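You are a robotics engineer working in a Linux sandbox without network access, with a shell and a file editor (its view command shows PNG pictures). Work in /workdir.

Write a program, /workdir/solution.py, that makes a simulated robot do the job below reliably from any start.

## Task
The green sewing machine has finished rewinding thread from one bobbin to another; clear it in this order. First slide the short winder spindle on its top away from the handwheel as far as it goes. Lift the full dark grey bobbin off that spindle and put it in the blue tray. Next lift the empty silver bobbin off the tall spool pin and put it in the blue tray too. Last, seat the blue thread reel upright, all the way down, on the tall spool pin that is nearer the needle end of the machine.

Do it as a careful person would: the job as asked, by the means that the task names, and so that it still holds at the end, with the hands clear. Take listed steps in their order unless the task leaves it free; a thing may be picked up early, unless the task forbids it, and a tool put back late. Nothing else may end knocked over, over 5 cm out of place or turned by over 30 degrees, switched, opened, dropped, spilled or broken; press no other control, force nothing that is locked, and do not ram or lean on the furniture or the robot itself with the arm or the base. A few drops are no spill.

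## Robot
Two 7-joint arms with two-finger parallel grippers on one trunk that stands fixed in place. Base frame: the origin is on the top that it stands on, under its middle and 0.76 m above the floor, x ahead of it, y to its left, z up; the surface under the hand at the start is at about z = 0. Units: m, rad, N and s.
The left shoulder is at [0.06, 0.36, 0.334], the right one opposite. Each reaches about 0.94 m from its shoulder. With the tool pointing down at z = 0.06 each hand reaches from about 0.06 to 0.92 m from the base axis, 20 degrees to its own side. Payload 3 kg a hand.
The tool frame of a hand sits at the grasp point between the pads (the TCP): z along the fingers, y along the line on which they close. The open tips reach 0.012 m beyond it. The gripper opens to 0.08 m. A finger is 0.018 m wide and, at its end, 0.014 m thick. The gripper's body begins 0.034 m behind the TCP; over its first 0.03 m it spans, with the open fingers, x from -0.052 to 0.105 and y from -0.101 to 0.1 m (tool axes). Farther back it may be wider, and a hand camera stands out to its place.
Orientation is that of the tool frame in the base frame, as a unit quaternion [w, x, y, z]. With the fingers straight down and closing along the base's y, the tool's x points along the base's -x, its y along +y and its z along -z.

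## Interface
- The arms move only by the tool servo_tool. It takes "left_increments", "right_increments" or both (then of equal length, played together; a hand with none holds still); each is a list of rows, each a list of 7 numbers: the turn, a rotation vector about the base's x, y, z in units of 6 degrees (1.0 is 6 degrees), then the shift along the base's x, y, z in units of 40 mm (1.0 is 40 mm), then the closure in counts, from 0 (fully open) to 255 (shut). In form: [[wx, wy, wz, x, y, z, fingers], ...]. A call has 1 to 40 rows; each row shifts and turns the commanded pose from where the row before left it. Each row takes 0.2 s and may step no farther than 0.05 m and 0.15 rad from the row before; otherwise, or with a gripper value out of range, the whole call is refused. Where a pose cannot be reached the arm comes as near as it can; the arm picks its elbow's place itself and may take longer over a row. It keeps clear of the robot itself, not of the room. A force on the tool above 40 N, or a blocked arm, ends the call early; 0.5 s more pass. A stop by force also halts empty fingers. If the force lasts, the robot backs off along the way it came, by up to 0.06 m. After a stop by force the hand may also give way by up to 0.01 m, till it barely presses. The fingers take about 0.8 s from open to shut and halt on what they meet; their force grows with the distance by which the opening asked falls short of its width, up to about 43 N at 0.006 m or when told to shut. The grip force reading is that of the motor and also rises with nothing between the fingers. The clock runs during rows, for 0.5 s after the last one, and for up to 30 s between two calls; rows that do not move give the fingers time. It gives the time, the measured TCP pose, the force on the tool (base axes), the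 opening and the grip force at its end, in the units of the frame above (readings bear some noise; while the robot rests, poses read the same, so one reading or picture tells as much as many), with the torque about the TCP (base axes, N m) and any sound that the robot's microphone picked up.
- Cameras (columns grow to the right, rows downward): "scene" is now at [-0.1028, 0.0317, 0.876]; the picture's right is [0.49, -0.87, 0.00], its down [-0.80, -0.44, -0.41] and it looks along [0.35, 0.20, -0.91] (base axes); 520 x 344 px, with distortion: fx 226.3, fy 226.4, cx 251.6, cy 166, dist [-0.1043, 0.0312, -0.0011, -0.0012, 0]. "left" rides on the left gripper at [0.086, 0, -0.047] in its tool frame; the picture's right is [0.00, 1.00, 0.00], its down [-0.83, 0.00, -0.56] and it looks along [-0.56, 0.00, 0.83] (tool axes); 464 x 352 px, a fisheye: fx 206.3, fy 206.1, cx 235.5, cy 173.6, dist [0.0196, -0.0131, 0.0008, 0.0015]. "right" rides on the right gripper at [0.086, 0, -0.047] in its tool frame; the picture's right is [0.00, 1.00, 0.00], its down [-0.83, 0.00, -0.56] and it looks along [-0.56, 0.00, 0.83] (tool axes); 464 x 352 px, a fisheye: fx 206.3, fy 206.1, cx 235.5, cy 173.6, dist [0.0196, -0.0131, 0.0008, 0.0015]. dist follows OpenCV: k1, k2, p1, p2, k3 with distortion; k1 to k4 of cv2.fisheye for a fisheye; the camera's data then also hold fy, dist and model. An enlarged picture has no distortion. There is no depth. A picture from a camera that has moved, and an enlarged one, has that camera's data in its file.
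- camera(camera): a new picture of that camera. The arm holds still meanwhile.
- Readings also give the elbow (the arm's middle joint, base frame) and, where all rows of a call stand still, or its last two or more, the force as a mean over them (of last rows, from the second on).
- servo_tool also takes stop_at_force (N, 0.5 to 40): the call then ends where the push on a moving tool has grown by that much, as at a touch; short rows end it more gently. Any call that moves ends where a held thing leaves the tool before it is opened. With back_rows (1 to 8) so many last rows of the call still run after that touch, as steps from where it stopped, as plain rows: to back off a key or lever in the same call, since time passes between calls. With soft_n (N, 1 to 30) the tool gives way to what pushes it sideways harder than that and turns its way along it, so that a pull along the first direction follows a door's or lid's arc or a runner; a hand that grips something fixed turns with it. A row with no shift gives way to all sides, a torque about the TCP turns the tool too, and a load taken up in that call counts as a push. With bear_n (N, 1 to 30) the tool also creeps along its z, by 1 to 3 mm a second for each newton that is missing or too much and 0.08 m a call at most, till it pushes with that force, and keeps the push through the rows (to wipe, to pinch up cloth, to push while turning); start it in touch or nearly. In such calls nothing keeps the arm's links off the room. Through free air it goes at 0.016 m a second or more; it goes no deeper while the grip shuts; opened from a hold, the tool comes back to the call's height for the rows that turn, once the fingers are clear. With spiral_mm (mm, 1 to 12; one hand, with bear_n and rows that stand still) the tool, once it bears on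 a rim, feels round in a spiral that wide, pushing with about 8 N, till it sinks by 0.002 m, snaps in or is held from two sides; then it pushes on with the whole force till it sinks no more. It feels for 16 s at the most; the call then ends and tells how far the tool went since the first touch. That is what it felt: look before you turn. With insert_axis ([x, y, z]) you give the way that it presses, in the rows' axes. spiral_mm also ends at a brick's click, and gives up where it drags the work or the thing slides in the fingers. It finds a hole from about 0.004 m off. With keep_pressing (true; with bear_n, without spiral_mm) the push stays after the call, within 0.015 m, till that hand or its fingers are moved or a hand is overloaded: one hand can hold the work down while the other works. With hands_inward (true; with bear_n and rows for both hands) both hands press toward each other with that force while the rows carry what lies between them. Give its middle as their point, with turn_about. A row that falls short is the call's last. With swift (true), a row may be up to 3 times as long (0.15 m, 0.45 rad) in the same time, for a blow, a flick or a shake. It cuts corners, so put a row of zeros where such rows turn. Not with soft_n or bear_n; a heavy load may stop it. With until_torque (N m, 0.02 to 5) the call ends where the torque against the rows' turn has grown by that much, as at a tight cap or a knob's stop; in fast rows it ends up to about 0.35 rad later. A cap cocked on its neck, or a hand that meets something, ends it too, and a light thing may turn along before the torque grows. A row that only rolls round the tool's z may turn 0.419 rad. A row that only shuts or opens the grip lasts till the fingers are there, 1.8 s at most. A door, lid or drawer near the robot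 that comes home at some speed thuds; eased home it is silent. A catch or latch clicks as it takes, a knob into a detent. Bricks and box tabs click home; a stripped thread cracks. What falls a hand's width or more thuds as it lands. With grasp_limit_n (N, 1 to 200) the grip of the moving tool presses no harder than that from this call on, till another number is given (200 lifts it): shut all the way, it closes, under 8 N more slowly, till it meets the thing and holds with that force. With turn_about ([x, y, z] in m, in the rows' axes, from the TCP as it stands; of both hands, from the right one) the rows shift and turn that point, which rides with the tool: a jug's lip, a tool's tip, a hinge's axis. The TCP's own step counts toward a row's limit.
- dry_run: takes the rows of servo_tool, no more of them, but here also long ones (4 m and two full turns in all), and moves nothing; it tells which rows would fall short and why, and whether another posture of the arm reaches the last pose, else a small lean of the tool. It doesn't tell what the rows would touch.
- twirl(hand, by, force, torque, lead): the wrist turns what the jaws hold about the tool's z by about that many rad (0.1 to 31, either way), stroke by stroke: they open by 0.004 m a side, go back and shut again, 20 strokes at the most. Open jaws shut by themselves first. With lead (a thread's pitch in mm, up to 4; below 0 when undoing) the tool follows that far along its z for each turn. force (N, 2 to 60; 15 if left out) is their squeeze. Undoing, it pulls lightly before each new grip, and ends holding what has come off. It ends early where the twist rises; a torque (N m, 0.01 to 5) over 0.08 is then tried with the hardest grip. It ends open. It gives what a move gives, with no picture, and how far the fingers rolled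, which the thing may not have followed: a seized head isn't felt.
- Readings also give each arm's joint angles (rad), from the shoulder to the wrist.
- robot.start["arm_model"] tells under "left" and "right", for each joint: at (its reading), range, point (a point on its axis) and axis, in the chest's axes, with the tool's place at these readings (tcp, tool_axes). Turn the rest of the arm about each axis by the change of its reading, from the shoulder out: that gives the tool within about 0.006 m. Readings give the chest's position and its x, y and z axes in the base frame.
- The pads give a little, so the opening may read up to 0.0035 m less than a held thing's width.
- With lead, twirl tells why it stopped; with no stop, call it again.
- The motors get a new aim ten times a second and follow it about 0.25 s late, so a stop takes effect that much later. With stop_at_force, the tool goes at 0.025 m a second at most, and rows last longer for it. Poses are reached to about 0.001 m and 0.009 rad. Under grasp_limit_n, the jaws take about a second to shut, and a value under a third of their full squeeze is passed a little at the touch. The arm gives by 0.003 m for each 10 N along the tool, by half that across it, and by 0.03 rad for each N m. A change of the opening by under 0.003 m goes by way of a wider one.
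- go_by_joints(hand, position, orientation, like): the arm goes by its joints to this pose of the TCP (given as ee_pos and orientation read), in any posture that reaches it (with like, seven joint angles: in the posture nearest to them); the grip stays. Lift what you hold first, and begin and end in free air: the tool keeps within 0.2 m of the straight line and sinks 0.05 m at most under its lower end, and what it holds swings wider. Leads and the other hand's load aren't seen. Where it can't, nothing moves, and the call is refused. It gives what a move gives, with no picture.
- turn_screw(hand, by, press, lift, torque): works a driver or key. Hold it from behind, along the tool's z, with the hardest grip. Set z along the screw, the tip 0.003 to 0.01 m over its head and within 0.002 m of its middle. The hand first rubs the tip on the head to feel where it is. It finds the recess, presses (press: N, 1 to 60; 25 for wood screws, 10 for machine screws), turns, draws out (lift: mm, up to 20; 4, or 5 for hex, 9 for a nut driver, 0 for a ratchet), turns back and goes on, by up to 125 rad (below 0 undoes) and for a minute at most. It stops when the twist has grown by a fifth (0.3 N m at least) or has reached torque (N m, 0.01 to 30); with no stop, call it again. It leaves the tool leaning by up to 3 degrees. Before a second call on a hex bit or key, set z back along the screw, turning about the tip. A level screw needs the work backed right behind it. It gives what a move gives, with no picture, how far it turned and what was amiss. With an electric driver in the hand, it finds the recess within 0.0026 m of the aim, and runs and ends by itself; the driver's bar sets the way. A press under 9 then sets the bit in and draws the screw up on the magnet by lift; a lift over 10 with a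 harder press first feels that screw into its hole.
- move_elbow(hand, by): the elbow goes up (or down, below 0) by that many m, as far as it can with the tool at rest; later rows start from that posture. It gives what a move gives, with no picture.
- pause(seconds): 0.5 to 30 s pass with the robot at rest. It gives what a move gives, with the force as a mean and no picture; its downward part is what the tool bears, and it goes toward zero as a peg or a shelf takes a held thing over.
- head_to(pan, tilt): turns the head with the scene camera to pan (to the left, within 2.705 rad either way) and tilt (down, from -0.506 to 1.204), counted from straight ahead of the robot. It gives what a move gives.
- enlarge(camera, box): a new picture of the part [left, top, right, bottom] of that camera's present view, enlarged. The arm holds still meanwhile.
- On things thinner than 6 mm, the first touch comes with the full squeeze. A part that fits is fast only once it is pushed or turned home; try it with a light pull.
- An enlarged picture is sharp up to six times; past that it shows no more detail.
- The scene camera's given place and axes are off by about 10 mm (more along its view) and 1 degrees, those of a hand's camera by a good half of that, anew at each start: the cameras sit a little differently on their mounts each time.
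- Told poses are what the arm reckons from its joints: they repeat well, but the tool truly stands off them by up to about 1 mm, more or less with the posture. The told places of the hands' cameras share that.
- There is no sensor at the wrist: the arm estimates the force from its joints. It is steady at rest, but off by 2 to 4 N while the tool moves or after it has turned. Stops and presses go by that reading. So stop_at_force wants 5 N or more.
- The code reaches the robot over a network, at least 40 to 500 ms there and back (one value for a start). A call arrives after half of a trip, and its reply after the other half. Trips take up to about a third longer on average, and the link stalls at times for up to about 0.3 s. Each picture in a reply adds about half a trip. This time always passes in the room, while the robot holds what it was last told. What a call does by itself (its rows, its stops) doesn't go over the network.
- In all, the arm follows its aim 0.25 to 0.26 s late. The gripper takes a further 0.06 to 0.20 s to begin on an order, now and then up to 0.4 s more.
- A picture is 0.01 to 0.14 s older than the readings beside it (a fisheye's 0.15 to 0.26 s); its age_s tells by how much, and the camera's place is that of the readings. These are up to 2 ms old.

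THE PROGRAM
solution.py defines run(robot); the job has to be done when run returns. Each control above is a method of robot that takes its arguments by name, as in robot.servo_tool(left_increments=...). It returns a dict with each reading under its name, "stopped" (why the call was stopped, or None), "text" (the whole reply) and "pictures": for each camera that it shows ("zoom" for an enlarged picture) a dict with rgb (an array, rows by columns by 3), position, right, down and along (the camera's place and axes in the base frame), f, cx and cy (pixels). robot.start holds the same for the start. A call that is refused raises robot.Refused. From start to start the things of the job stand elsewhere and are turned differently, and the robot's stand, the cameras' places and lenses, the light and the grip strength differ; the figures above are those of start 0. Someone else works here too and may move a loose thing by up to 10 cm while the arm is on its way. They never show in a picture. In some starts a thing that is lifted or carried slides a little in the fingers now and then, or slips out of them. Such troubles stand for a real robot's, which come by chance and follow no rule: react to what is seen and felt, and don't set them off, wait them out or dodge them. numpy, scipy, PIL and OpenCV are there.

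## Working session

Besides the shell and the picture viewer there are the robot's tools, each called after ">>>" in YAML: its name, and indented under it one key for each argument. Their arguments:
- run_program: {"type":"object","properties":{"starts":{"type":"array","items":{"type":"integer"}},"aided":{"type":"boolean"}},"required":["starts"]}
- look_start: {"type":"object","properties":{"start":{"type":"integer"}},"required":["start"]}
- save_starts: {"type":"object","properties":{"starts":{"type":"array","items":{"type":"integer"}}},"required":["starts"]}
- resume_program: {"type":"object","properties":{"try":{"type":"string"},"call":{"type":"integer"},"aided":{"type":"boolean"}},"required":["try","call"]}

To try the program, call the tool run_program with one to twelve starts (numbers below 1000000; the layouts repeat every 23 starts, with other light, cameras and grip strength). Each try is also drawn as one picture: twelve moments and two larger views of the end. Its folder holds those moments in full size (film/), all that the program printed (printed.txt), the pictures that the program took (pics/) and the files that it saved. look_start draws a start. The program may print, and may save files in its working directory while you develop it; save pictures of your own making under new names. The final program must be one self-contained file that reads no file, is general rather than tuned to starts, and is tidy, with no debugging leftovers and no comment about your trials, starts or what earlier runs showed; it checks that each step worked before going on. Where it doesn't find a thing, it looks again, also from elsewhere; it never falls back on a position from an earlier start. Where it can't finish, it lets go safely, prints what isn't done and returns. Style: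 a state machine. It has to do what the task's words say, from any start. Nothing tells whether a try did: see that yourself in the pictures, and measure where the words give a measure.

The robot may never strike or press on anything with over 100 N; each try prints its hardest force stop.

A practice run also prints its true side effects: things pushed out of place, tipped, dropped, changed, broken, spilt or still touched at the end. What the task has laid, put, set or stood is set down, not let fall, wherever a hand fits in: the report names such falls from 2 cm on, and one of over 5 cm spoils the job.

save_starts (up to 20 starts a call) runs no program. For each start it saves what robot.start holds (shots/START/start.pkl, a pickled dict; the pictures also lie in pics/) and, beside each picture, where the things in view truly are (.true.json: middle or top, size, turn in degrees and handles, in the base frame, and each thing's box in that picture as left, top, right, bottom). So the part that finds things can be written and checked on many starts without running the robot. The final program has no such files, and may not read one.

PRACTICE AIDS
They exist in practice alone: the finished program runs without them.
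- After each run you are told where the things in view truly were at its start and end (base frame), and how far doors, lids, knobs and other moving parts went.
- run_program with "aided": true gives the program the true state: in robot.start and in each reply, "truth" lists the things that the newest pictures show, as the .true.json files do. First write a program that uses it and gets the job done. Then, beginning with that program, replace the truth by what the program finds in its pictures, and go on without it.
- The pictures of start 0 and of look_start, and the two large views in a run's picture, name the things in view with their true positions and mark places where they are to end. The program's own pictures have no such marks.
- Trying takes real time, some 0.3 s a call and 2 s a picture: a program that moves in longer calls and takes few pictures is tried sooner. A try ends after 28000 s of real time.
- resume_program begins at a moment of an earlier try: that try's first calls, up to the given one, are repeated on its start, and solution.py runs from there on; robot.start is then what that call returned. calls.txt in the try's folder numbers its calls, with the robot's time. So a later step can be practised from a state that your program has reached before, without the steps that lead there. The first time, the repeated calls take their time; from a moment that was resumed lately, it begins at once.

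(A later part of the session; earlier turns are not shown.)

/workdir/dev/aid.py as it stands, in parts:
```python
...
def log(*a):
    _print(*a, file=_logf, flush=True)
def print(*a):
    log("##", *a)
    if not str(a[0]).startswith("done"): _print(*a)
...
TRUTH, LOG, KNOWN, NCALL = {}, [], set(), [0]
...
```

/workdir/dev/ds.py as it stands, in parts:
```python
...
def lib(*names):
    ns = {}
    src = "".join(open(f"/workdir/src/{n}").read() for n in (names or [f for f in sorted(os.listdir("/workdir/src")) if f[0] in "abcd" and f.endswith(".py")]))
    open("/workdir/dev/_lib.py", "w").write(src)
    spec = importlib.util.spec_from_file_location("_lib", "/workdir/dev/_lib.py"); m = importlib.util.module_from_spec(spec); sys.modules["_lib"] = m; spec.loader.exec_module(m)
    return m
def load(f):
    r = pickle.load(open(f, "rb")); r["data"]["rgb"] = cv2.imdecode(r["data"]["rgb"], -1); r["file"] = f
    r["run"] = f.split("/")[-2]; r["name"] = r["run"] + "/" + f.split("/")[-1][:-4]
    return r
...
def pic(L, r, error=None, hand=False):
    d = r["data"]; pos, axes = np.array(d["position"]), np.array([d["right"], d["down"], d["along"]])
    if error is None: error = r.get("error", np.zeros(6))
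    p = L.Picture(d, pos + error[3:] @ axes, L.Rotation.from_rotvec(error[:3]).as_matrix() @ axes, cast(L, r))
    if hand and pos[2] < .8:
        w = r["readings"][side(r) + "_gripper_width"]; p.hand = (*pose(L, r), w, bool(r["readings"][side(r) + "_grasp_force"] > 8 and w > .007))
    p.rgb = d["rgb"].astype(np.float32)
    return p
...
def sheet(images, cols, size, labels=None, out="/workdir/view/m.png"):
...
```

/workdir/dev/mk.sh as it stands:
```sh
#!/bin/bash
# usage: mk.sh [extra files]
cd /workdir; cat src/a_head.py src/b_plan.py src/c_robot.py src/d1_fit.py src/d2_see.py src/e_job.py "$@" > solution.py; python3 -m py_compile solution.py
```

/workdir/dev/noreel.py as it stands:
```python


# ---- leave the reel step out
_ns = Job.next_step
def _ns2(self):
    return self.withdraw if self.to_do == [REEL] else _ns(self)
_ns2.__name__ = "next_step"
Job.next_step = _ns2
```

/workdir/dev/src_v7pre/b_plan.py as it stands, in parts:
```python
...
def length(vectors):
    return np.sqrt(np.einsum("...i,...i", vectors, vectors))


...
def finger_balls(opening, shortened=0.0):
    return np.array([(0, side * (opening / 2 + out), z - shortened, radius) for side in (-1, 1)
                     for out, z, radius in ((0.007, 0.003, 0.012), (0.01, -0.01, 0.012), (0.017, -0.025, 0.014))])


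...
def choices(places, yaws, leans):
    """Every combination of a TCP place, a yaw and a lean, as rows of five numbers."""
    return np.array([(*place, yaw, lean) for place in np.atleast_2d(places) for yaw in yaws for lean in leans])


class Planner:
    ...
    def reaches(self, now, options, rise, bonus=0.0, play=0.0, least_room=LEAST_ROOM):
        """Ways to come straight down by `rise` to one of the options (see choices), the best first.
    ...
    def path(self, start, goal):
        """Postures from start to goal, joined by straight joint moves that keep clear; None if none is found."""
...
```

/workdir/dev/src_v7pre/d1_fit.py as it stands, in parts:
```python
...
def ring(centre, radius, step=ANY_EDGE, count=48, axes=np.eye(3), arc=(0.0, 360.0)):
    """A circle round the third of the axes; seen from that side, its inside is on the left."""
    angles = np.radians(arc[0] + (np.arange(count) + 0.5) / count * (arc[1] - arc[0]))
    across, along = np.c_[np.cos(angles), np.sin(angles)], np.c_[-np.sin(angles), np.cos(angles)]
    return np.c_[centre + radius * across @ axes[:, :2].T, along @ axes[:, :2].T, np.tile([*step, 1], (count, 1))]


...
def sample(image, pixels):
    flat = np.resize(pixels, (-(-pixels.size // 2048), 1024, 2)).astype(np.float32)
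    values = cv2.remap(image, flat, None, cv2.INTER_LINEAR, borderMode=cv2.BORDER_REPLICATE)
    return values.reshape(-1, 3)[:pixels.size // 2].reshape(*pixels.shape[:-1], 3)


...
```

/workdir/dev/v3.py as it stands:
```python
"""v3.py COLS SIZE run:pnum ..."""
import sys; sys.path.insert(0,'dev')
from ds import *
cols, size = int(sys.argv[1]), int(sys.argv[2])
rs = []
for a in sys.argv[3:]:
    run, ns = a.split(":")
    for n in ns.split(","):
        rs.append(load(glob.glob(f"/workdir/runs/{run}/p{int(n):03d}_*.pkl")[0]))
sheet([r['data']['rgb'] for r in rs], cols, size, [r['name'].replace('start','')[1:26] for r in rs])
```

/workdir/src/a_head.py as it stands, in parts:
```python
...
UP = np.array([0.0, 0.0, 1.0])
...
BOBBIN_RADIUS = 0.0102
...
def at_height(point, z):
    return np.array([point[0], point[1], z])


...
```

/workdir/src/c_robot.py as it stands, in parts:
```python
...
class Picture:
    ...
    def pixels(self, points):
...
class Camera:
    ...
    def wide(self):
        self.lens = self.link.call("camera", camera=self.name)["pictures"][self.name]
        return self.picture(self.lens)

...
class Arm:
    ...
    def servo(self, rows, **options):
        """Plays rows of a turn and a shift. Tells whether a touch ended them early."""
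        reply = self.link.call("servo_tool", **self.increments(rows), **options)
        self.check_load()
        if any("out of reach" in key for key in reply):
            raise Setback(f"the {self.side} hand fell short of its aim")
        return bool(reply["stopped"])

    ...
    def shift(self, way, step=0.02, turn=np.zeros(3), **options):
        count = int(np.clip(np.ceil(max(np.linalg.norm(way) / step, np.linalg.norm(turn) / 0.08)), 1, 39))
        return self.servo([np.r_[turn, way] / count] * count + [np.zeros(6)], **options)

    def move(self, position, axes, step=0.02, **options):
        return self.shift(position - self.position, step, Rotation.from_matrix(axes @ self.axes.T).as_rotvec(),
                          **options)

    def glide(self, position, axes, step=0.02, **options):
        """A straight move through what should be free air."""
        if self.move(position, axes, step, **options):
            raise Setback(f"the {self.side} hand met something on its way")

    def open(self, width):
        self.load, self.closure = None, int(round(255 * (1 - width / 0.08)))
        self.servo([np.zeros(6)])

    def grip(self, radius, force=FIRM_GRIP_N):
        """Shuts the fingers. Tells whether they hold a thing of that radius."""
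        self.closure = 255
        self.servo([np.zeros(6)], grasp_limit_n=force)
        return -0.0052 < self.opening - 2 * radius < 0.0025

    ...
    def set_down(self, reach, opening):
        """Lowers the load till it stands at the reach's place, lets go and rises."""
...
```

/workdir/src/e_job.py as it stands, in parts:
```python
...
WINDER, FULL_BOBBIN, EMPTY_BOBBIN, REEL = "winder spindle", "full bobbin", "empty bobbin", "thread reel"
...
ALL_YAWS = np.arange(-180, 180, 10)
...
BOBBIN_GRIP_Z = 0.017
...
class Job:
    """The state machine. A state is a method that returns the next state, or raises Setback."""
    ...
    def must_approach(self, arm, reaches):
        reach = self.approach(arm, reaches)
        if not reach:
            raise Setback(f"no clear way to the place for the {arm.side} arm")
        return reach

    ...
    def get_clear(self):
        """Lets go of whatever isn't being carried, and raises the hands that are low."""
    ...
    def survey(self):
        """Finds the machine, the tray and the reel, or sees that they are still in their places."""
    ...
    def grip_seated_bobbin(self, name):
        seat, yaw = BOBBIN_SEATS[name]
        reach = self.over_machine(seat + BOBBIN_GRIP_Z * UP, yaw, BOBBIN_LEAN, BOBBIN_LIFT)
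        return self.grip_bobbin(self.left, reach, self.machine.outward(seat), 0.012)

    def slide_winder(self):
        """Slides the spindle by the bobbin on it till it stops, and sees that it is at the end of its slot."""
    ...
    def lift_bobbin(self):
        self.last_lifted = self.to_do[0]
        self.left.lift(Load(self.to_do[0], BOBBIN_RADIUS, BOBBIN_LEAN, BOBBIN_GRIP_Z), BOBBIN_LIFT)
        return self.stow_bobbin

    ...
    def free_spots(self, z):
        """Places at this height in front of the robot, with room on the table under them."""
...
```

```bash
cd /workdir && cat > dev/creep3.py <<'EOF'


# ---- which grip force holds a bobbin best
def run(robot):
    job = Job(robot); arm = job.left
    job.survey()
    rng = np.random.default_rng()
    job.slide_winder()
    for name, key in ((FULL_BOBBIN, "bobbin"), (EMPTY_BOBBIN, "empty bobbin")):
        job.to_do = [name, REEL]
        try:
            if name == EMPTY_BOBBIN:
                job.get_clear(); job.grip_seated_bobbin(name)
            job.lift_bobbin()
            planner = job.planner(arm, finger_balls(0.05, 0.02))
            spots = job.free_spots(BOBBIN_GRIP_Z)
            reach = job.must_approach(arm, planner.reaches(arm.joints, choices(spots, ALL_YAWS, [40]), 0.07))
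            arm.set_down(reach, 0.04)
        except Setback as e:
            log("CREEP lost on the way", name, e); job.get_clear(); continue
        def truth():
            arm.camera.wide()
            t = TRUTH[key]
            return np.array(t["centre"]), t["yaw"], t["tilt"]
        z, axes = 0.017, reach.axes
        for n, force in enumerate(np.concatenate([rng.permutation([12, 22, 35]) for _ in range(10)]).tolist()):
            c, yaw, tilt = truth()
            job.stray = at_height(c, 0)
            if 5 < tilt < 175 or length((c - reach.place)[:2]) > 0.05:
                log("CREEP gone", c, tilt); break
            arm.glide(at_height(c, z + 0.02), axes, 0.01, stop_at_force=15)
            arm.glide(at_height(c, z + 0.02), axes)
            arm.move(at_height(c, z), axes, 0.005, stop_at_force=10)
            ok = arm.grip(BOBBIN_RADIUS, force); w0 = arm.opening
            a = (c - arm.position) * 1000
            arm.shift(0.035 * UP, 0.005, stop_at_force=15)
            w1 = arm.opening
            way = at_height(reach.place - arm.position, 0)
            rows = [np.r_[0, 0, 0.02, -0.008, 0.0, 0.004]] * 4 + [np.r_[0, 0, -0.02, 0.008, 0.0, -0.004]] * 4
            if arm.opening > 0.01: arm.move(arm.position + way, axes)
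            if arm.opening > 0.01: arm.servo(rows * 4)
            c2, yaw2, tilt2 = truth()
            log(f"CREEP {key.split()[0]} F{force} n{n} w {w0:.4f} {w1:.4f} {arm.opening:.4f}", "moved", np.round((c2 - arm.position) * 1000 - a), "tilt", tilt2)
            if arm.opening > 0.01:
                arm.move(at_height(reach.place, z + 0.016), axes)
                arm.shift(-0.019 * UP, 0.002, stop_at_force=6)
            arm.open(0.036)
            arm.shift(0.02 * UP)
EOF
dev/mk.sh dev/aid.py dev/creep3.py
```

```text
(no output)
```

>>> run_program:
  starts: [48,71,51,202]
  aided: true

```text
start 48: the program ran to its end; ended at 1063 s after 610 calls; force stops 0; side effects: bobbin bare tipped; picture: runs/048_start48/film.png
truly, at the start (base frame, m): bobbin middle [0.362, 0.129, 0.287], turned 0.0 degrees; blue bobbin tray top [0.23, -0.03, 0.003], turned 85.0 degrees; empty bobbin middle [0.39, 0.302, 0.285], turned 0.0 degrees; thread reel middle [0.243, 0.238, 0.028], turned -73.0 degrees; green sewing machine left spool pin top [0.39, 0.302, 0.279], turned -90.0 degrees; green sewing machine carry grip middle [0.368, 0.238, 0.28], turned to -0.0 degrees (shut 0.0, open 90.0); green sewing machine handwheel middle [0.37, 0.087, 0.218], turned to -0.0 degrees (shut 0.0, open 360.0); green sewing machine stitch length slider middle [0.314, 0.179, 0.223], slid to 0.022 (shut 0.0, open 0.033); green sewing machine tension dial middle [0.315, 0.333, 0.228], turned to 60.0 degrees (shut 0.0, open 180.0)
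truly, at the end (base frame, m): green sewing machine bobbin winder middle [0.362, 0.14, 0.278], slid to 0.0 (shut 0.0, open 0.011); bobbin middle [0.34, -0.021, 0.006], turned 17.0 degrees; blue bobbin tray top [0.23, -0.03, 0.003], turned 85.0 degrees; empty bobbin middle [0.117, 0.138, 0.009], turned -147.0 degrees; thread reel middle [0.243, 0.238, 0.028], turned -73.0 degrees; green sewing machine left spool pin top [0.39, 0.302, 0.279], turned -90.0 degrees; green sewing machine reverse lever middle [0.309, 0.118, 0.102], slid to -0.0 (shut 0.0, open 0.012); bobbin tray middle [0.23, -0.03, 0.011], turned 85.0 degrees; bobbin middle [0.215, -0.055, 0.01], turned 0.0 degrees; green sewing machine stitch dial middle [0.31, 0.174, 0.135], turned to 0.0 degrees (shut 0.0, open 250.0); green sewing machine power switch middle [0.337, 0.086, 0.032], slid to 0.0 (shut 0.0, open 0.008); green sewing machine middle [0.367, 0.286, 0.172], turned -90.0 degrees; green sewing machine handwheel middle [0.37, 0.087, 0.218], turned to 0.0 degrees (shut 0.0, open 360.0); green sewing machine winder shaft middle [0.362, 0.14, 0.283], turned to -38.9 degrees (shut 0.0, open 360.0); green sewing machine carry grip middle [0.368, 0.238, 0.28], turned to -0.0 degrees (shut 0.0, open 90.0); green sewing machine bobbin cover middle [0.324, 0.392, 0.074], slid to 0.0 (shut 0.0, open 0.027)
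truly, parts that move: green sewing machine carry grip turns from 0 (shut) to 90 (open) degrees: -0 at the start, -0 to -0 on the way, -0 at the end; green sewing machine handwheel turns from 0 (shut) to 360 (open) degrees: -0 at the start, -0 to -0 on the way, 0 at the end; green sewing machine stitch length slider slides from 0 (shut) to 33 (open) mm: 22 at the start, 22 to 22 on the way, 22 at the end; green sewing machine tension dial turns from 0 (shut) to 180 (open) degrees: 60 at the start, 60 to 60 on the way, 60 at the end; green sewing machine presser foot lever turns from 0 (shut) to 70 (open) degrees: 70 at the start, 70 to 70 on the way, 70 at the end; green sewing machine stitch dial turns from 0 (shut) to 250 (open) degrees: 0 at the start, 0 to 0 on the way, 0 at the end; green sewing machine presser foot slides from 0 (shut) to 7 (open) mm: 7 at the start, 7 to 7 on the way, 7 at the end; green sewing machine reverse lever slides from 0 (shut) to 12 (open) mm: -0 at the start, -0 to -0 on the way, -0 at the end

start 71: the program ran to its end; ended at 1589 s after 831 calls; force stops 0; side effects: none; picture: runs/048_start71/film.png
truly, at the start (base frame, m): bobbin middle [0.362, 0.129, 0.287], turned 0.0 degrees; blue bobbin tray top [0.23, -0.03, 0.003], turned 85.0 degrees; empty bobbin middle [0.39, 0.302, 0.285], turned 0.0 degrees; thread reel middle [0.243, 0.238, 0.028], turned -73.0 degrees; green sewing machine left spool pin top [0.39, 0.302, 0.279], turned -90.0 degrees; green sewing machine tension dial middle [0.315, 0.333, 0.228], turned to 60.0 degrees (shut 0.0, open 180.0); green sewing machine carry grip middle [0.368, 0.238, 0.28], turned to -0.0 degrees (shut 0.0, open 90.0); green sewing machine handwheel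 middle [0.37, 0.087, 0.218], turned to -0.0 degrees (shut 0.0, open 360.0); green sewing machine stitch length slider middle [0.314, 0.179, 0.223], slid to 0.022 (shut 0.0, open 0.033); green sewing machine presser foot lever middle [0.433, 0.392, 0.151], turned to 70.0 degrees (shut 0.0, open 70.0); green sewing machine middle [0.367, 0.286, 0.172], turned -90.0 degrees
truly, at the end (base frame, m): bobbin middle [0.166, 0.14, 0.006], turned 9.0 degrees; blue bobbin tray top [0.23, -0.03, 0.003], turned 85.0 degrees; empty bobbin middle [0.34, -0.02, 0.006], turned -28.0 degrees; thread reel middle [0.243, 0.238, 0.028], turned -73.0 degrees; green sewing machine left spool pin top [0.39, 0.302, 0.279], turned -90.0 degrees; green sewing machine power switch middle [0.337, 0.086, 0.032], slid to 0.0 (shut 0.0, open 0.008); bobbin tray middle [0.23, -0.03, 0.011], turned 85.0 degrees; green machine cord middle [0.467, -0.05, 0.015]; bobbin middle [0.215, -0.055, 0.01], turned 0.0 degrees; green sewing machine reverse lever middle [0.309, 0.118, 0.102], slid to -0.0 (shut 0.0, open 0.012); green sewing machine handwheel middle [0.37, 0.087, 0.218], turned to -0.0 degrees (shut 0.0, open 360.0); green sewing machine stitch dial middle [0.31, 0.174, 0.135], turned to 0.0 degrees (shut 0.0, open 250.0); green sewing machine plug middle [0.578, -0.08, 0.1], turned -90.0 degrees; cotton cloth middle [0.304, -0.286, 0.017], its own corners [[0.191, -0.403, 0.017], [0.407, -0.402, 0.017], [0.408, -0.182, 0.017], [0.192, -0.183, 0.017]], 100% lying open; pressing board middle [0.3, -0.29, 0.008], turned 0.0 degrees; green sewing machine middle [0.367, 0.286, 0.172], turned -90.0 degrees
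truly, parts that move: green sewing machine tension dial turns from 0 (shut) to 180 (open) degrees: 60 at the start, 60 to 60 on the way, 60 at the end; green sewing machine carry grip turns from 0 (shut) to 90 (open) degrees: -0 at the start, -0 to -0 on the way, -0 at the end; green sewing machine handwheel turns from 0 (shut) to 360 (open) degrees: -0 at the start, -0 to -0 on the way, -0 at the end; green sewing machine stitch length slider slides from 0 (shut) to 33 (open) mm: 22 at the start, 22 to 22 on the way, 22 at the end; green sewing machine presser foot lever turns from 0 (shut) to 70 (open) degrees: 70 at the start, 69.9 to 70 on the way, 69.9 at the end; green sewing machine stitch dial turns from 0 (shut) to 250 (open) degrees: 0 at the start, 0 to 0 on the way, 0 at the end; green sewing machine bobbin cover slides from 0 (shut) to 27 (open) mm: 0 at the start, 0 to 0 on the way, 0 at the end; green sewing machine reverse lever slides from 0 (shut) to 12 (open) mm: -0 at the start, -0 to -0 on the way, -0 at the end

start 51: the program ran to its end; ended at 779 s after 462 calls; force stops 0; side effects: bobbin bare was dropped, not set down; picture: runs/048_start51/film.png
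truly, at the start (base frame, m): bobbin middle [0.362, 0.129, 0.287], turned 0.0 degrees; blue bobbin tray top [0.23, -0.03, 0.003], turned 85.0 degrees; empty bobbin middle [0.39, 0.302, 0.285], turned 0.0 degrees; thread reel middle [0.252, 0.097, 0.028], turned -129.0 degrees; green sewing machine left spool pin top [0.39, 0.302, 0.279], turned -90.0 degrees; green sewing machine handwheel middle [0.37, 0.087, 0.218], turned to -0.0 degrees (shut 0.0, open 360.0); green sewing machine carry grip middle [0.368, 0.238, 0.28], turned to -0.0 degrees (shut 0.0, open 90.0); green sewing machine take-up lever middle [0.315, 0.408, 0.246], slid to 0.0 (shut 0.0, open 0.04); green sewing machine stitch length slider middle [0.314, 0.179, 0.223], slid to 0.022 (shut 0.0, open 0.033); green sewing machine tension dial middle [0.315, 0.333, 0.228], turned to 60.0 degrees (shut 0.0, open 180.0); green sewing machine plug middle [0.578, -0.08, 0.1], turned -90.0 degrees
truly, at the end (base frame, m): bobbin middle [0.34, -0.021, 0.006], turned 62.0 degrees; blue bobbin tray top [0.23, -0.03, 0.003], turned 85.0 degrees; empty bobbin middle [0.111, -0.154, 0.006], turned 179.0 degrees; thread reel middle [0.252, 0.097, 0.028], turned -129.0 degrees; green sewing machine left spool pin top [0.39, 0.302, 0.279], turned -90.0 degrees; green sewing machine reverse lever middle [0.309, 0.118, 0.102], slid to -0.0 (shut 0.0, open 0.012); green sewing machine handwheel middle [0.37, 0.087, 0.218], turned to 0.0 degrees (shut 0.0, open 360.0); green sewing machine stitch dial middle [0.31, 0.174, 0.135], turned to 0.0 degrees (shut 0.0, open 250.0); green sewing machine winder shaft middle [0.362, 0.14, 0.283], turned to 12.3 degrees (shut 0.0, open 360.0); bobbin tray middle [0.23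, -0.03, 0.011], turned 85.0 degrees; bobbin middle [0.215, -0.055, 0.01], turned 0.0 degrees; green sewing machine power switch middle [0.337, 0.086, 0.032], slid to 0.0 (shut 0.0, open 0.008); green sewing machine carry grip middle [0.368, 0.238, 0.28], turned to -0.0 degrees (shut 0.0, open 90.0); green sewing machine middle [0.367, 0.286, 0.172], turned -90.0 degrees; green machine cord middle [0.467, -0.05, 0.015]; cotton cloth middle [0.304, -0.286, 0.017], its own corners [[0.191, -0.403, 0.017], [0.407, -0.402, 0.017], [0.408, -0.182, 0.017], [0.192, -0.183, 0.017]], 100% lying open
truly, parts that move: green sewing machine handwheel turns from 0 (shut) to 360 (open) degrees: -0 at the start, -0 to -0 on the way, 0 at the end; green sewing machine carry grip turns from 0 (shut) to 90 (open) degrees: -0 at the start, -0 to -0 on the way, -0 at the end; green sewing machine take-up lever slides from 0 (shut) to 40 (open) mm: 0 at the start, 0 to 0.2 on the way, 0.2 at the end; green sewing machine stitch length slider slides from 0 (shut) to 33 (open) mm: 22 at the start, 22 to 22 on the way, 22 at the end; green sewing machine tension dial turns from 0 (shut) to 180 (open) degrees: 60 at the start, 60 to 60 on the way, 60 at the end; green sewing machine presser foot lever turns from 0 (shut) to 70 (open) degrees: 70 at the start, 69.9 to 70 on the way, 69.9 at the end; green sewing machine stitch dial turns from 0 (shut) to 250 (open) degrees: 0 at the start, 0 to 0 on the way, 0 at the end; green sewing machine bobbin cover slides from 0 (shut) to 27 (open) mm: 0 at the start, 0 to 0 on the way, 0 at the end

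start 202: the program ran to its end; ended at 1386 s after 851 calls; force stops 0; side effects: none; picture: runs/048_start202/film.png
truly, at the start (base frame, m): bobbin middle [0.362, 0.229, 0.287], turned 0.0 degrees; blue bobbin tray top [0.23, 0.07, 0.003], turned 85.0 degrees; empty bobbin middle [0.39, 0.402, 0.285], turned 0.0 degrees; thread reel middle [0.066, 0.202, 0.028], turned -108.0 degrees; green sewing machine left spool pin top [0.39, 0.402, 0.279], turned -90.0 degrees; green sewing machine take-up lever middle [0.315, 0.508, 0.246], slid to 0.0 (shut 0.0, open 0.04); green sewing machine carry grip middle [0.368, 0.338, 0.28], turned to -0.0 degrees (shut 0.0, open 90.0); green sewing machine tension dial middle [0.315, 0.433, 0.228], turned to 60.0 degrees (shut 0.0, open 180.0); green sewing machine handwheel middle [0.37, 0.187, 0.218], turned to -0.0 degrees (shut 0.0, open 360.0); green sewing machine stitch length slider middle [0.314, 0.279, 0.223], slid to 0.022 (shut 0.0, open 0.033); green sewing machine presser foot lever middle [0.433, 0.492, 0.151], turned to 70.0 degrees (shut 0.0, open 70.0); green sewing machine middle [0.367, 0.386, 0.172], turned -90.0 degrees; green sewing machine presser foot middle [0.36, 0.494, 0.111], slid to 0.007 (shut 0.0, open 0.007); green sewing machine plug middle [0.578, 0.02, 0.1], turned -90.0 degrees
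truly, at the end (base frame, m): bobbin middle [0.34, 0.08, 0.006], turned 62.0 degrees; blue bobbin tray top [0.23, 0.07, 0.003], turned 85.0 degrees; empty bobbin middle [0.34, 0.0, 0.006], turned 17.0 degrees; thread reel middle [0.066, 0.202, 0.028], turned -108.0 degrees; green sewing machine left spool pin top [0.39, 0.402, 0.279], turned -90.0 degrees; bobbin tray middle [0.23, 0.07, 0.011], turned 85.0 degrees; bobbin middle [0.215, 0.045, 0.01], turned 0.0 degrees; green machine cord middle [0.467, 0.05, 0.015]; cotton cloth middle [0.304, -0.186, 0.017], its own corners [[0.191, -0.303, 0.017], [0.407, -0.302, 0.017], [0.408, -0.082, 0.017], [0.192, -0.083, 0.017]], 100% lying open; pressing board middle [0.3, -0.19, 0.008], turned 0.0 degrees; green sewing machine reverse lever middle [0.309, 0.218, 0.102], slid to -0.0 (shut 0.0, open 0.012); green sewing machine plug middle [0.578, 0.02, 0.1], turned -90.0 degrees; green sewing machine handwheel middle [0.37, 0.187, 0.218], turned to 0.0 degrees (shut 0.0, open 360.0); iron plug middle [0.578, -0.12, 0.1], turned -90.0 degrees; green sewing machine stitch dial middle [0.31, 0.274, 0.135], turned to 0.0 degrees (shut 0.0, open 250.0); green sewing machine stitch length slider middle [0.314, 0.279, 0.223], slid to 0.022 (shut 0.0, open 0.033)
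truly, parts that move: green sewing machine take-up lever slides from 0 (shut) to 40 (open) mm: 0 at the start, 0 to 0.3 on the way, 0.3 at the end; green sewing machine carry grip turns from 0 (shut) to 90 (open) degrees: -0 at the start, -0 to -0 on the way, -0 at the end; green sewing machine tension dial turns from 0 (shut) to 180 (open) degrees: 60 at the start, 60 to 60 on the way, 60 at the end; green sewing machine handwheel turns from 0 (shut) to 360 (open) degrees: -0 at the start, -0 to -0 on the way, 0 at the end; green sewing machine stitch length slider slides from 0 (shut) to 33 (open) mm: 22 at the start, 22 to 22 on the way, 22 at the end; green sewing machine presser foot lever turns from 0 (shut) to 70 (open) degrees: 70 at the start, 69.9 to 70 on the way, 69.9 at the end; green sewing machine presser foot slides from 0 (shut) to 7 (open) mm: 7 at the start, 7 to 7 on the way, 7 at the end; green sewing machine stitch dial turns from 0 (shut) to 250 (open) degrees: 0 at the start, 0 to 0 on the way, 0 at the end
```

```bash
cd /workdir && python3 - <<'EOF'
import re, glob, collections
import numpy as np
st = collections.defaultdict(list)
for d in sorted(glob.glob("runs/048*")):
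    for l in open(d + "/log.txt"):
        if not l.startswith("CREEP"): continue
        m = re.match(r"CREEP (\w+) F(\d+) n(\d+) w (\S+) (\S+) (\S+) moved \[(.*)\] tilt (\S+)", l)
        if not m: print(d[-7:], l.strip()); continue
        mv = np.array(m[7].split(), float); lost = float(m[6]) < .01
        st[m[1], int(m[2])].append((lost, np.linalg.norm(mv), min(float(m[8]), 180 - float(m[8]))))
        if lost or np.linalg.norm(mv) > 2.5: print(d[-7:], l.strip())
for k in sorted(st):
    a = np.array(st[k], float); ok = a[:, 0] == 0
    print(k, len(a), "lost", int(a[:, 0].sum()), "mean move", a[ok, 1].mean().round(2), "mean tilt", a[ok, 2].mean().round(1))
EOF
```

```text
tart202 CREEP bobbin F35 n5 w 0.0182 0.0182 0.0182 moved [-1. -0. -3.] tilt 0
tart202 CREEP empty F12 n0 w 0.0196 0.0196 0.0185 moved [-2. -2. -1.] tilt 5
tart202 CREEP empty F22 n28 w 0.0184 0.0184 0.0184 moved [ 1.  1. -3.] tilt 0
start48 CREEP bobbin F35 n1 w 0.0182 0.0182 0.0181 moved [ 0. -0. -4.] tilt 1
start48 CREEP bobbin F12 n7 w 0.0186 0.0186 0.0185 moved [ 0. -0. -3.] tilt 0
start48 CREEP bobbin F35 n28 w 0.0182 0.0182 0.0180 moved [ 0. -0. -3.] tilt 1
start48 CREEP bobbin F22 n29 w 0.0184 0.0184 0.0184 moved [ 1. -0. -3.] tilt 2
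start48 CREEP empty F35 n10 w 0.0182 0.0182 0.0000 moved [ 23.  18. -45.] tilt 90
start48 CREEP gone [0.117 0.138 0.009] 90
start51 CREEP bobbin F35 n11 w 0.0182 0.0182 0.0182 moved [ 0. -1. -3.] tilt 0
start51 CREEP bobbin F12 n13 w 0.0186 0.0186 0.0183 moved [ 0.  0. -5.] tilt 1
start51 CREEP lost on the way empty bobbin the empty bobbin is no longer between the fingers
start71 CREEP bobbin F22 n0 w 0.0184 0.0184 0.0184 moved [ 0.  0. -3.] tilt 0
start71 CREEP bobbin F12 n2 w 0.0185 0.0185 0.0000 moved [ 14.   5. -46.] tilt 0
start71 CREEP bobbin F22 n8 w 0.0184 0.0184 0.0000 moved [ 14.  -1. -46.] tilt 0
start71 CREEP bobbin F35 n9 w 0.0184 0.0184 0.0000 moved [  9.  -3. -46.] tilt 0
start71 CREEP bobbin F12 n13 w 0.0185 0.0185 0.0000 moved [-13.   0. -40.] tilt 0
start71 CREEP bobbin F35 n14 w 0.0184 0.0184 0.0184 moved [ 0. -1. -4.] tilt 0
start71 CREEP bobbin F35 n18 w 0.0184 0.0000 0.0000 moved [  5.  -1. -32.] tilt 0
start71 CREEP bobbin F22 n19 w 0.0184 0.0000 0.0000 moved [  0.   1. -32.] tilt 0
start71 CREEP bobbin F12 n26 w 0.0185 0.0185 0.0000 moved [ 12.  27. -43.] tilt 0
start71 CREEP bobbin F12 n29 w 0.0198 0.0198 0.0000 moved [ -1.   1. -42.] tilt 0
start71 CREEP empty F22 n25 w 0.0184 0.0000 0.0000 moved [-25. -38. -35.] tilt 0
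('bobbin', 12) 40 lost 4 mean move 1.15 mean tilt 0.4
('bobbin', 22) 40 lost 2 mean move 1.04 mean tilt 0.3
('bobbin', 35) 40 lost 2 mean move 1.28 mean tilt 0.3
('empty', 12) 23 lost 0 mean move 1.27 mean tilt 1.0
('empty', 22) 24 lost 1 mean move 1.08 mean tilt 1.5
('empty', 35) 24 lost 1 mean move 1.09 mean tilt 1.3
```

```bash
cd /workdir && ls runs/046_start71 | grep -v "^p0" ; for d in runs/0*; do if [ -f $d/log.txt ] && ! grep -q "INJECT\|CREEP" $d/log.txt && grep -q "no longer between" $d/log.txt; then echo "== $d"; grep -B2 "no longer between" $d/log.txt | cut -c1-170; tail -2 $d/printed.txt; fi; done 2>/dev/null | head -90
```

```text
calls.txt
film
film.png
log.txt
pics
printed.txt
solution.py
== runs/018_start3
[144.9] gripped F[0.8, 0.7, -0.6] w0.0277/0.08
    servo_tool t 147.2 stopped stopped in row 8 (left hand): the held thing left the tool; the commanded pose is now the measured one {}
take_reel: the reel is no longer between the fingers
== runs/018_start6
[125.8] gripped F[0.3, -0.1, 0.3] w0.0272/0.08
    servo_tool t 128.4 stopped stopped in row 8 (left hand): the held thing left the tool; the commanded pose is now the measured one {}
take_reel: the reel is no longer between the fingers
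== runs/034_start66
[189.2] call 112 move_reel w0.0281/0.0799
    go_by_joints t 198.0 at [0.3066, 0.0505, 0.1114] F [-1.2, -0.2, -0.3] w 0.0 stopped stopped (left hand): the held thing left the tool; the commanded pose is now the m
## move_reel: the thread reel is no longer between the fingers
move_reel: the thread reel is no longer between the fingers
== runs/038_start202
    p26 find_reel -> [0.0658 0.2028 0.028 ] [0. 0. 1.] [1.0] 0.4s
    servo_tool t 154.2 at [0.0659, 0.2028, 0.0995] F [0.9, -1.0, -0.3] w 0.0 stopped stopped in row 16 (left hand): the held thing left the tool; the commanded pose is no
## take_reel: the thread reel is no longer between the fingers
take_reel: the thread reel is no longer between the fingers
== runs/038_start303
    p20 find_reel -> [0.3559 0.0725 0.028 ] [0. 0. 1.] [0.91] 0.7s
    go_by_joints t 134.5 at [0.2299, 0.0377, 0.26] F [0.2, -1.4, -0.4] w 0.0 stopped stopped (left hand): the held thing left the tool; the commanded pose is now the meas
## stow_bobbin: the empty bobbin is no longer between the fingers
not done: put the empty bobbin in the tray
not done: seat the thread reel on its spool pin
== runs/046_start71
[63.8] call 39 lift_bobbin w0.0185/0.0799
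    servo_tool t 67.8 at [0.3612, 0.1452, 0.3242] F [-0.4, 2.6, 1.3] w 0.0 stopped stopped in row 7 (left hand): the held thing left the tool; the commanded pose is now t
## lift_bobbin: the full bobbin is no longer between the fingers
lift_bobbin: the full bobbin is no longer between the fingers
```

```bash
cd /workdir && tail -12 runs/048_start51/calls.txt | cut -c1-160; grep -B3 -A3 "lost on the way" runs/048_start51/log.txt | cut -c1-200; cat > dev/both_stray.py <<'EOF'


# ---- both bobbins lie about already
def _tb(self): return self.search_bobbin
_tb.__name__ = "take_bobbin"
Job.take_bobbin = _tb
def run(robot):
    job = Job(robot)
    job.to_do = [FULL_BOBBIN, EMPTY_BOBBIN, REEL]
    job.run()
EOF
dev/mk.sh dev/aid.py dev/both_stray.py dev/noreel.py
```

```text
451 753.7 s enlarge
452 755.8 s servo_tool
453 757.6 s servo_tool
454 759.8 s servo_tool
455 763.8 s servo_tool
456 769.2 s servo_tool
457 771.5 s go_by_joints
458 772.8 s go_by_joints
459 774.1 s go_by_joints
460 775.1 s servo_tool
461 775.2 s dry_run
462 779.2 s servo_tool
    p73 find_bobbin -> [0.3896 0.302  0.279 ] [0.66] 1.1s
[759.8] call 454 lift_bobbin w0.0198/0.08
    go_by_joints t 774.1 at [0.1593, 0.0476, 0.1467] F [1.4, 1.5, 3.0] w 0.0042 stopped stopped (left hand): the held thing left the tool; the commanded pose is now the measured one {'heard': 'thud', 
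CREEP lost on the way empty bobbin the empty bobbin is no longer between the fingers
```

>>> resume_program:
  try: "048_start51"
  call: 462

```text
start 51: the program ran to its end; ended at 1373 s after 459 calls; force stops 0; side effects: none; picture: runs/049_start51/film.png
truly, at the start (base frame, m): bobbin middle [0.362, 0.129, 0.287], turned 0.0 degrees; blue bobbin tray top [0.23, -0.03, 0.003], turned 85.0 degrees; empty bobbin middle [0.39, 0.302, 0.285], turned 0.0 degrees; thread reel middle [0.252, 0.097, 0.028], turned -129.0 degrees; green sewing machine left spool pin top [0.39, 0.302, 0.279], turned -90.0 degrees; green sewing machine handwheel middle [0.37, 0.087, 0.218], turned to -0.0 degrees (shut 0.0, open 360.0); green sewing machine carry grip middle [0.368, 0.238, 0.28], turned to -0.0 degrees (shut 0.0, open 90.0); green sewing machine take-up lever middle [0.315, 0.408, 0.246], slid to 0.0 (shut 0.0, open 0.04); green sewing machine stitch length slider middle [0.314, 0.179, 0.223], slid to 0.022 (shut 0.0, open 0.033); green sewing machine tension dial middle [0.315, 0.333, 0.228], turned to 60.0 degrees (shut 0.0, open 180.0); green sewing machine plug middle [0.578, -0.08, 0.1], turned -90.0 degrees
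truly, at the end (base frame, m): bobbin middle [0.231, -0.01, 0.01], turned 104.0 degrees; blue bobbin tray top [0.23, -0.03, 0.003], turned 85.0 degrees; empty bobbin middle [0.246, -0.049, 0.01], turned -163.0 degrees; thread reel middle [0.252, 0.097, 0.028], turned -129.0 degrees; green sewing machine left spool pin top [0.39, 0.302, 0.279], turned -90.0 degrees; lid middle [0.565, 0.59, 0.069], turned -90.0 degrees; green sewing machine presser foot lever middle [0.433, 0.392, 0.151], turned to 69.9 degrees (shut 0.0, open 70.0); thread cone middle [0.485, 0.62, 0.048], turned 0.0 degrees; button jar middle [0.565, 0.59, 0.037], turned -90.0 degrees; green sewing machine tension dial middle [0.315, 0.333, 0.228], turned to 60.0 degrees (shut 0.0, open 180.0); green sewing machine carry grip middle [0.368, 0.238, 0.28], turned to -0.0 degrees (shut 0.0, open 90.0); thread reel middle [0.545, 0.71, 0.028], turned 0.0 degrees
truly, parts that move: green sewing machine handwheel turns from 0 (shut) to 360 (open) degrees: -0 at the start, -0 to -0 on the way, 0 at the end; green sewing machine carry grip turns from 0 (shut) to 90 (open) degrees: -0 at the start, -0 to -0 on the way, -0 at the end; green sewing machine take-up lever slides from 0 (shut) to 40 (open) mm: 0 at the start, 0 to 0.2 on the way, 0.2 at the end; green sewing machine stitch length slider slides from 0 (shut) to 33 (open) mm: 22 at the start, 22 to 22 on the way, 22 at the end; green sewing machine tension dial turns from 0 (shut) to 180 (open) degrees: 60 at the start, 60 to 60 on the way, 60 at the end; green sewing machine presser foot lever turns from 0 (shut) to 70 (open) degrees: 70 at the start, 69.9 to 70 on the way, 69.9 at the end; green sewing machine stitch dial turns from 0 (shut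) to 250 (open) degrees: 0 at the start, 0 to 0 on the way, 0 at the end; green sewing machine presser foot slides from 0 (shut) to 7 (open) mm: 7 at the start, 7 to 7 on the way, 7 at the end
retrieve_bobbin: the full bobbin is not gripped where it was seen
retrieve_bobbin: the full bobbin is no longer where it was
retrieve_bobbin: the full bobbin is no longer where it was
retrieve_bobbin: the full bobbin is no longer where it was
not done: seat the thread reel on its spool pin
```

```bash
cd /workdir && grep -v "shows_windows -> False\|find_reel -> None" runs/049_start51/log.txt | awk '/retrieve_bobbin w/{p=1} /regroup w/{p=0} p||/^##|True/' | cut -c1-170 | head -60
```

```text
    p36 shows_windows -> True [] 0.0s
[853.8] call 62 retrieve_bobbin w0.0296/0.08
  [868.2] approach left [ 0.34   -0.0205  0.017 ] yaw -50 lean 40.0 room 0.016 [ 0.17  0.76  0.82  1.91 -0.42  1.45  0.39]
    p38 find_bobbin -> [ 0.3393 -0.0204  0.    ] [0.97] 1.1s
    p38 shows_windows -> True [] 0.0s
    p39 find_bobbin -> [ 0.3397 -0.0204  0.    ] [0.93] 0.9s
    p40 find_bobbin -> None [0.25] 0.8s
## retrieve_bobbin: the full bobbin is not gripped where it was seen
[906.3] call 94 retrieve_bobbin w0.01/0.08
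  [920.9] approach left [ 0.3393 -0.0204  0.017 ] yaw -50 lean 40.0 room 0.016 [ 0.1   0.82  0.91  1.9  -0.49  1.49  0.44]
    p45 find_bobbin -> None [0.31] 0.9s
    p46 find_bobbin -> None [0.19] 1.2s
    p47 find_bobbin -> None [0.25] 1.2s
    p48 find_bobbin -> None [0.17] 0.9s
    p49 find_bobbin -> None [0.28] 1.0s
    p50 find_bobbin -> None [0.06] 0.9s
    p51 find_bobbin -> None [0.31] 1.2s
    p52 find_bobbin -> None [0.06] 0.9s
    p53 find_bobbin -> None [0.12] 1.3s
    p54 find_bobbin -> None [0.07] 1.1s
    p55 find_bobbin -> None [0.24] 0.8s
    p56 find_bobbin -> None [0.09] 0.8s
    p57 find_bobbin -> None [0.05] 1.0s
    p58 find_bobbin -> None [0.06] 0.8s
    p59 find_bobbin -> None [0.19] 0.9s
    p60 find_bobbin -> None [0.05] 0.8s
    p61 find_bobbin -> None [0.06] 1.1s
    p62 find_bobbin -> None [0.07] 0.8s
    p63 find_bobbin -> None [0.02] 0.7s
    p64 find_bobbin -> None [0.22] 0.9s
## retrieve_bobbin: the full bobbin is no longer where it was
    p97 shows_windows -> True [] 0.0s
[1001.9] call 173 retrieve_bobbin w0.04/0.08
  [1015.3] approach left [ 0.1086 -0.1558  0.017 ] yaw -10 lean 40.0 room 0.012 [ 0.34  0.8   0.98  2.13 -0.04  0.86  1.13]
    p99 find_bobbin -> [ 0.1103 -0.1539  0.    ] [0.88] 1.2s
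    p100 find_bobbin -> None [0.2] 1.0s
    p101 find_bobbin -> None [0.24] 0.8s
    p102 find_bobbin -> None [0.01] 0.8s
    p103 find_bobbin -> None [0.24] 1.0s
    p104 find_bobbin -> None [0.03] 1.3s
    p105 find_bobbin -> None [0.02] 0.9s
    p106 find_bobbin -> None [0.0] 1.0s
    p107 find_bobbin -> None [0.01] 0.8s
    p108 find_bobbin -> None [0.0] 0.6s
    p109 find_bobbin -> None [0.0] 0.7s
    p110 find_bobbin -> None [0.19] 0.9s
    p111 find_bobbin -> None [0.18] 0.9s
    p112 find_bobbin -> None [0.22] 0.9s
    p113 find_bobbin -> None [0.14] 0.8s
    p114 find_bobbin -> None [0.0] 0.7s
    p115 find_bobbin -> None [0.19] 0.9s
    p116 find_bobbin -> None [0.18] 0.9s
    p117 find_bobbin -> None [0.1] 0.9s
    p118 find_bobbin -> None [0.12] 0.8s
## retrieve_bobbin: the full bobbin is no longer where it was
    p153 shows_windows -> True [] 0.0s
[1102.2] call 256 retrieve_bobbin w0.04/0.08
  [1117.8] approach left [ 0.1088 -0.1555  0.017 ] yaw 150 lean 20.0 room 0.022 [ 0.31  0.81  1.2   2.32 -1.53  0.97 -1.1 ]
    p155 find_bobbin -> [ 0.1103 -0.1547  0.    ] [0.93] 1.2s
    p156 find_bobbin -> None [0.13] 1.2s
```

```bash
cd /workdir && python3 dev/v3.py 3 440 049_start51:38,39,40,44,99,155
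```

```text
(no output)
```

View /workdir/view/m.png

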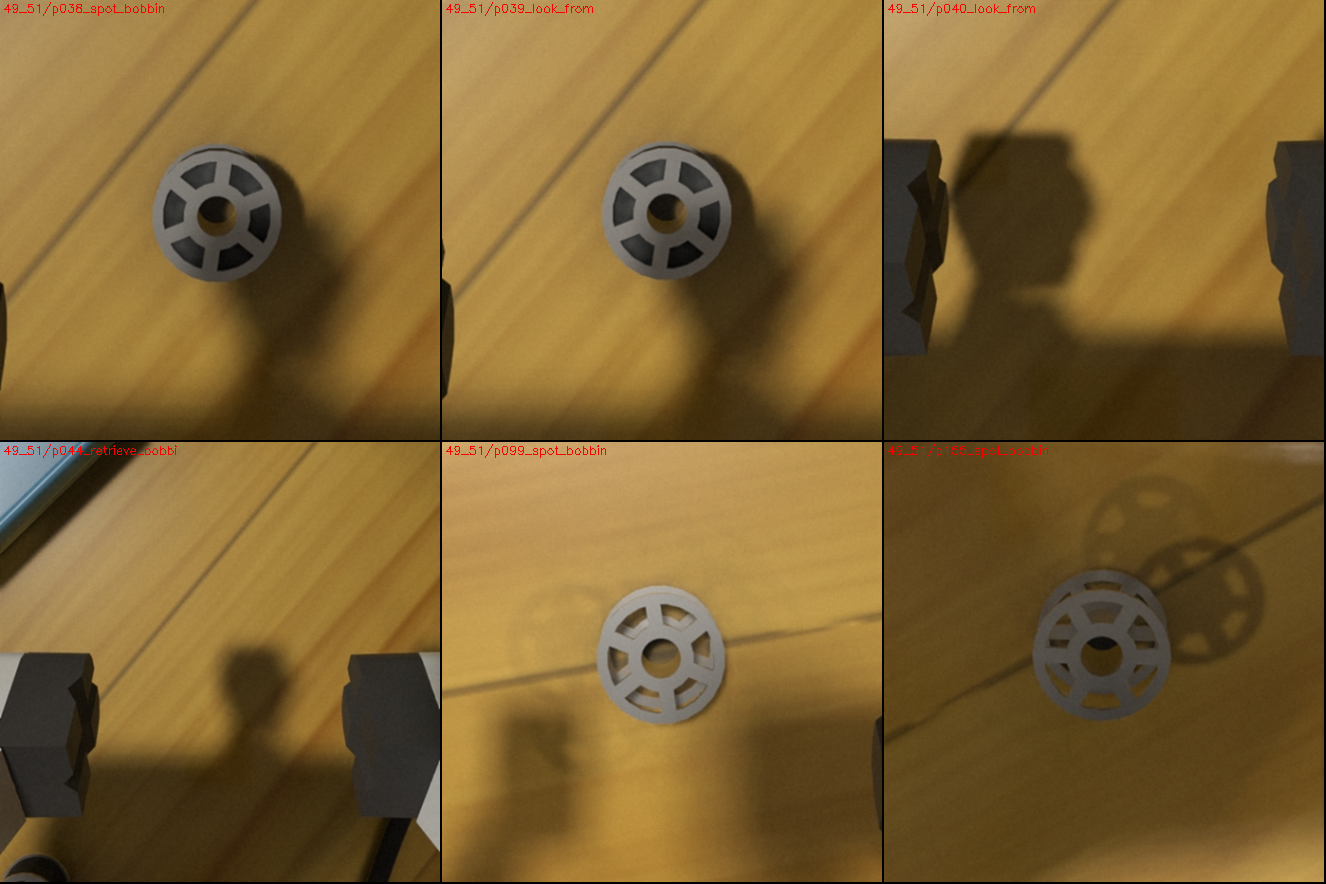

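```bash
cd /workdir && cat dev/ds.py | head -50; cat dev/v3.py
```

```text
"""dataset helpers"""
import glob, pickle, os, sys, importlib.util, numpy as np, cv2
np.set_printoptions(precision=4, suppress=True, linewidth=170)
def lib(*names):
    ns = {}
    src = "".join(open(f"/workdir/src/{n}").read() for n in (names or [f for f in sorted(os.listdir("/workdir/src")) if f[0] in "abcd" and f.endswith(".py")]))
    open("/workdir/dev/_lib.py", "w").write(src)
    spec = importlib.util.spec_from_file_location("_lib", "/workdir/dev/_lib.py"); m = importlib.util.module_from_spec(spec); sys.modules["_lib"] = m; spec.loader.exec_module(m)
    return m
def load(f):
    r = pickle.load(open(f, "rb")); r["data"]["rgb"] = cv2.imdecode(r["data"]["rgb"], -1); r["file"] = f
    r["run"] = f.split("/")[-2]; r["name"] = r["run"] + "/" + f.split("/")[-1][:-4]
    return r
def files(tag, runs="01[678]_*"):
    out = []
    for pat in runs.split(","):
        out += sorted(glob.glob(f"/workdir/runs/{pat}/p*_{tag}.pkl"))
    return out
CASTS = {}
def cast(L, r):
    if "cast" in r: return r["cast"]
    n = int(r["run"].split("start")[1]); cam = "scene" if r["data"]["position"][2] > .8 else side(r)
    if (n, cam) not in CASTS:
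        d = pickle.load(open(f"/workdir/shots/{n}/start.pkl", "rb"))["pictures"][cam]
        CASTS[n, cam] = L.Picture(d, *L.Camera.told(d)).colour_cast()
    return CASTS[n, cam]
def pic(L, r, error=None, hand=False):
    d = r["data"]; pos, axes = np.array(d["position"]), np.array([d["right"], d["down"], d["along"]])
    if error is None: error = r.get("error", np.zeros(6))
    p = L.Picture(d, pos + error[3:] @ axes, L.Rotation.from_rotvec(error[:3]).as_matrix() @ axes, cast(L, r))
    if hand and pos[2] < .8:
        w = r["readings"][side(r) + "_gripper_width"]; p.hand = (*pose(L, r), w, bool(r["readings"][side(r) + "_grasp_force"] > 8 and w > .007))
    p.rgb = d["rgb"].astype(np.float32)
    return p
def side(r):
    p = np.array(r["data"]["position"])
    return min(("left", "right"), key=lambda s: np.linalg.norm(p - r["readings"][s + "_ee_pos"]))
def pose(L, r, s=None):
    s = s or side(r)
    return np.array(r["readings"][s + "_ee_pos"]), L.Rotation.from_quat(np.roll(r["readings"][s + "_orientation"], -1)).as_matrix()
def sheet(images, cols, size, labels=None, out="/workdir/view/m.png"):
    tiles = []
    for i, im in enumerate(images):
        im = np.clip(im, 0, 255).astype(np.uint8)
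        if im.ndim == 2: im = np.dstack([im] * 3)
        k = size / max(im.shape[:2]); im = cv2.resize(im, None, fx=k, fy=k, interpolation=cv2.INTER_AREA if k < 1 else cv2.INTER_LINEAR)
        tiles.append(np.ascontiguousarray(im))
    h, w = max(t.shape[0] for t in tiles), max(t.shape[1] for t in tiles)
    rows = (len(tiles) + cols - 1) // cols
    big = np.zeros((rows * (h + 2), cols * (w + 2), 3), np.uint8)
"""v3.py COLS SIZE run:pnum ..."""
import sys; sys.path.insert(0,'dev')
from ds import *
cols, size = int(sys.argv[1]), int(sys.argv[2])
rs = []
for a in sys.argv[3:]:
    run, ns = a.split(":")
    for n in ns.split(","):
        rs.append(load(glob.glob(f"/workdir/runs/{run}/p{int(n):03d}_*.pkl")[0]))
sheet([r['data']['rgb'] for r in rs], cols, size, [r['name'].replace('start','')[1:26] for r in rs])
```

```bash
cd /workdir && cat > dev/t_win.py <<'EOF'
import sys, re; sys.path.insert(0, 'dev')
from ds import *
L = lib()
rows = []
for d in sorted(glob.glob("runs/039*") + glob.glob("runs/047*") + glob.glob("runs/049*")):
    for l in open(d + "/log.txt"):
        m = re.match(r"\s+p(\d+) find_bobbin -> \[(.*?)\] \[(.*?)\]", l)
        if not m: continue
        f = glob.glob(f"{d}/p{int(m[1]):03d}_spot_bobbin.pkl")
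        if not f: continue
        r = load(f[0]); p = pic(L, r); foot = np.array(m[2].split(), float)
        circles = [L.ring(foot + L.BOBBIN_HEIGHT * L.UP, radius, count=72)[:, :3] for radius in (0.006, 0.0068, 0.0076)]
        tones = L.sample(p.tones, p.pixels(circles)).mean(axis=0) * L.TONE_WEIGHTS
        power = (np.abs(np.fft.rfft(tones, axis=0)) ** 2).sum(axis=1)
        c = p.pixels(foot + 0.012 * L.UP); s = np.linalg.norm(p.pixels(foot + 0.012 * L.UP + 0.018 * p.axes[0]) - c)
        crop = cv2.getRectSubPix(r["data"]["rgb"], (int(2 * s), int(2 * s)), tuple(map(float, c)))
        rows.append((float(m[3]), power[6] / power[3:].sum(), power[6::6].sum() / power[3:].sum(), crop))
pickle.dump(rows, open("dev/win.pkl", "wb"))
print(len(rows))
rows.sort(key=lambda r: -r[2])
sel = [r for r in rows if 0.3 < r[2] and not (r[1] > .7)][:96]
sheet([r[3] for r in sel], 16, 92, [f"{r[0]*100:.0f} {r[1]*100:.0f} {r[2]*100:.0f}" for r in sel])
EOF
OPENBLAS_NUM_THREADS=1 python3 dev/t_win.py
```

```text
620
```

View /workdir/view/m.png

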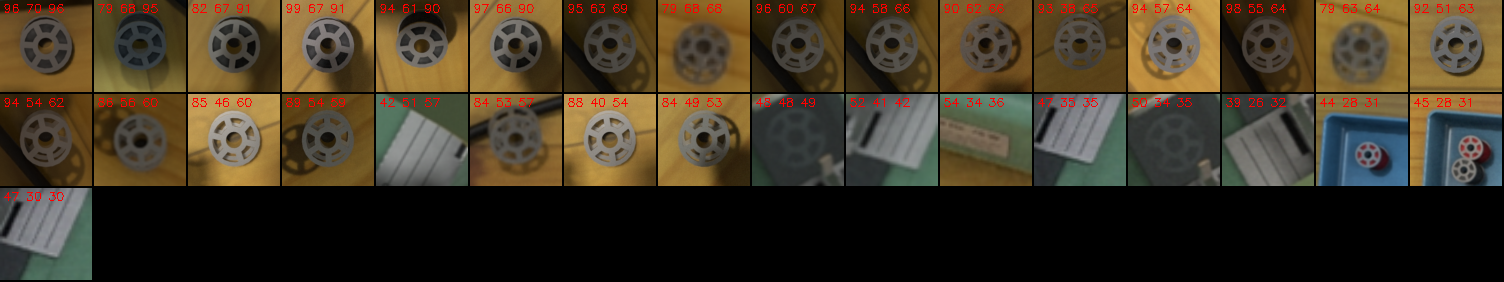

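```bash
cd /workdir && cat > dev/t_win2.py <<'EOF'
import sys; sys.path.insert(0, 'dev')
from ds import *
rows = pickle.load(open("dev/win.pkl", "rb"))
rows.sort(key=lambda r: -r[0])
sel = [r for r in rows if r[0] > .55 and (r[0] < .8 or r[2] < .5)][:64]
sheet([r[3] for r in sel], 16, 92, [f"{r[0]*100:.0f} {r[1]*100:.0f} {r[2]*100:.0f}" for r in sel])
EOF
OPENBLAS_NUM_THREADS=1 python3 dev/t_win2.py
```

```text
(no output)
```

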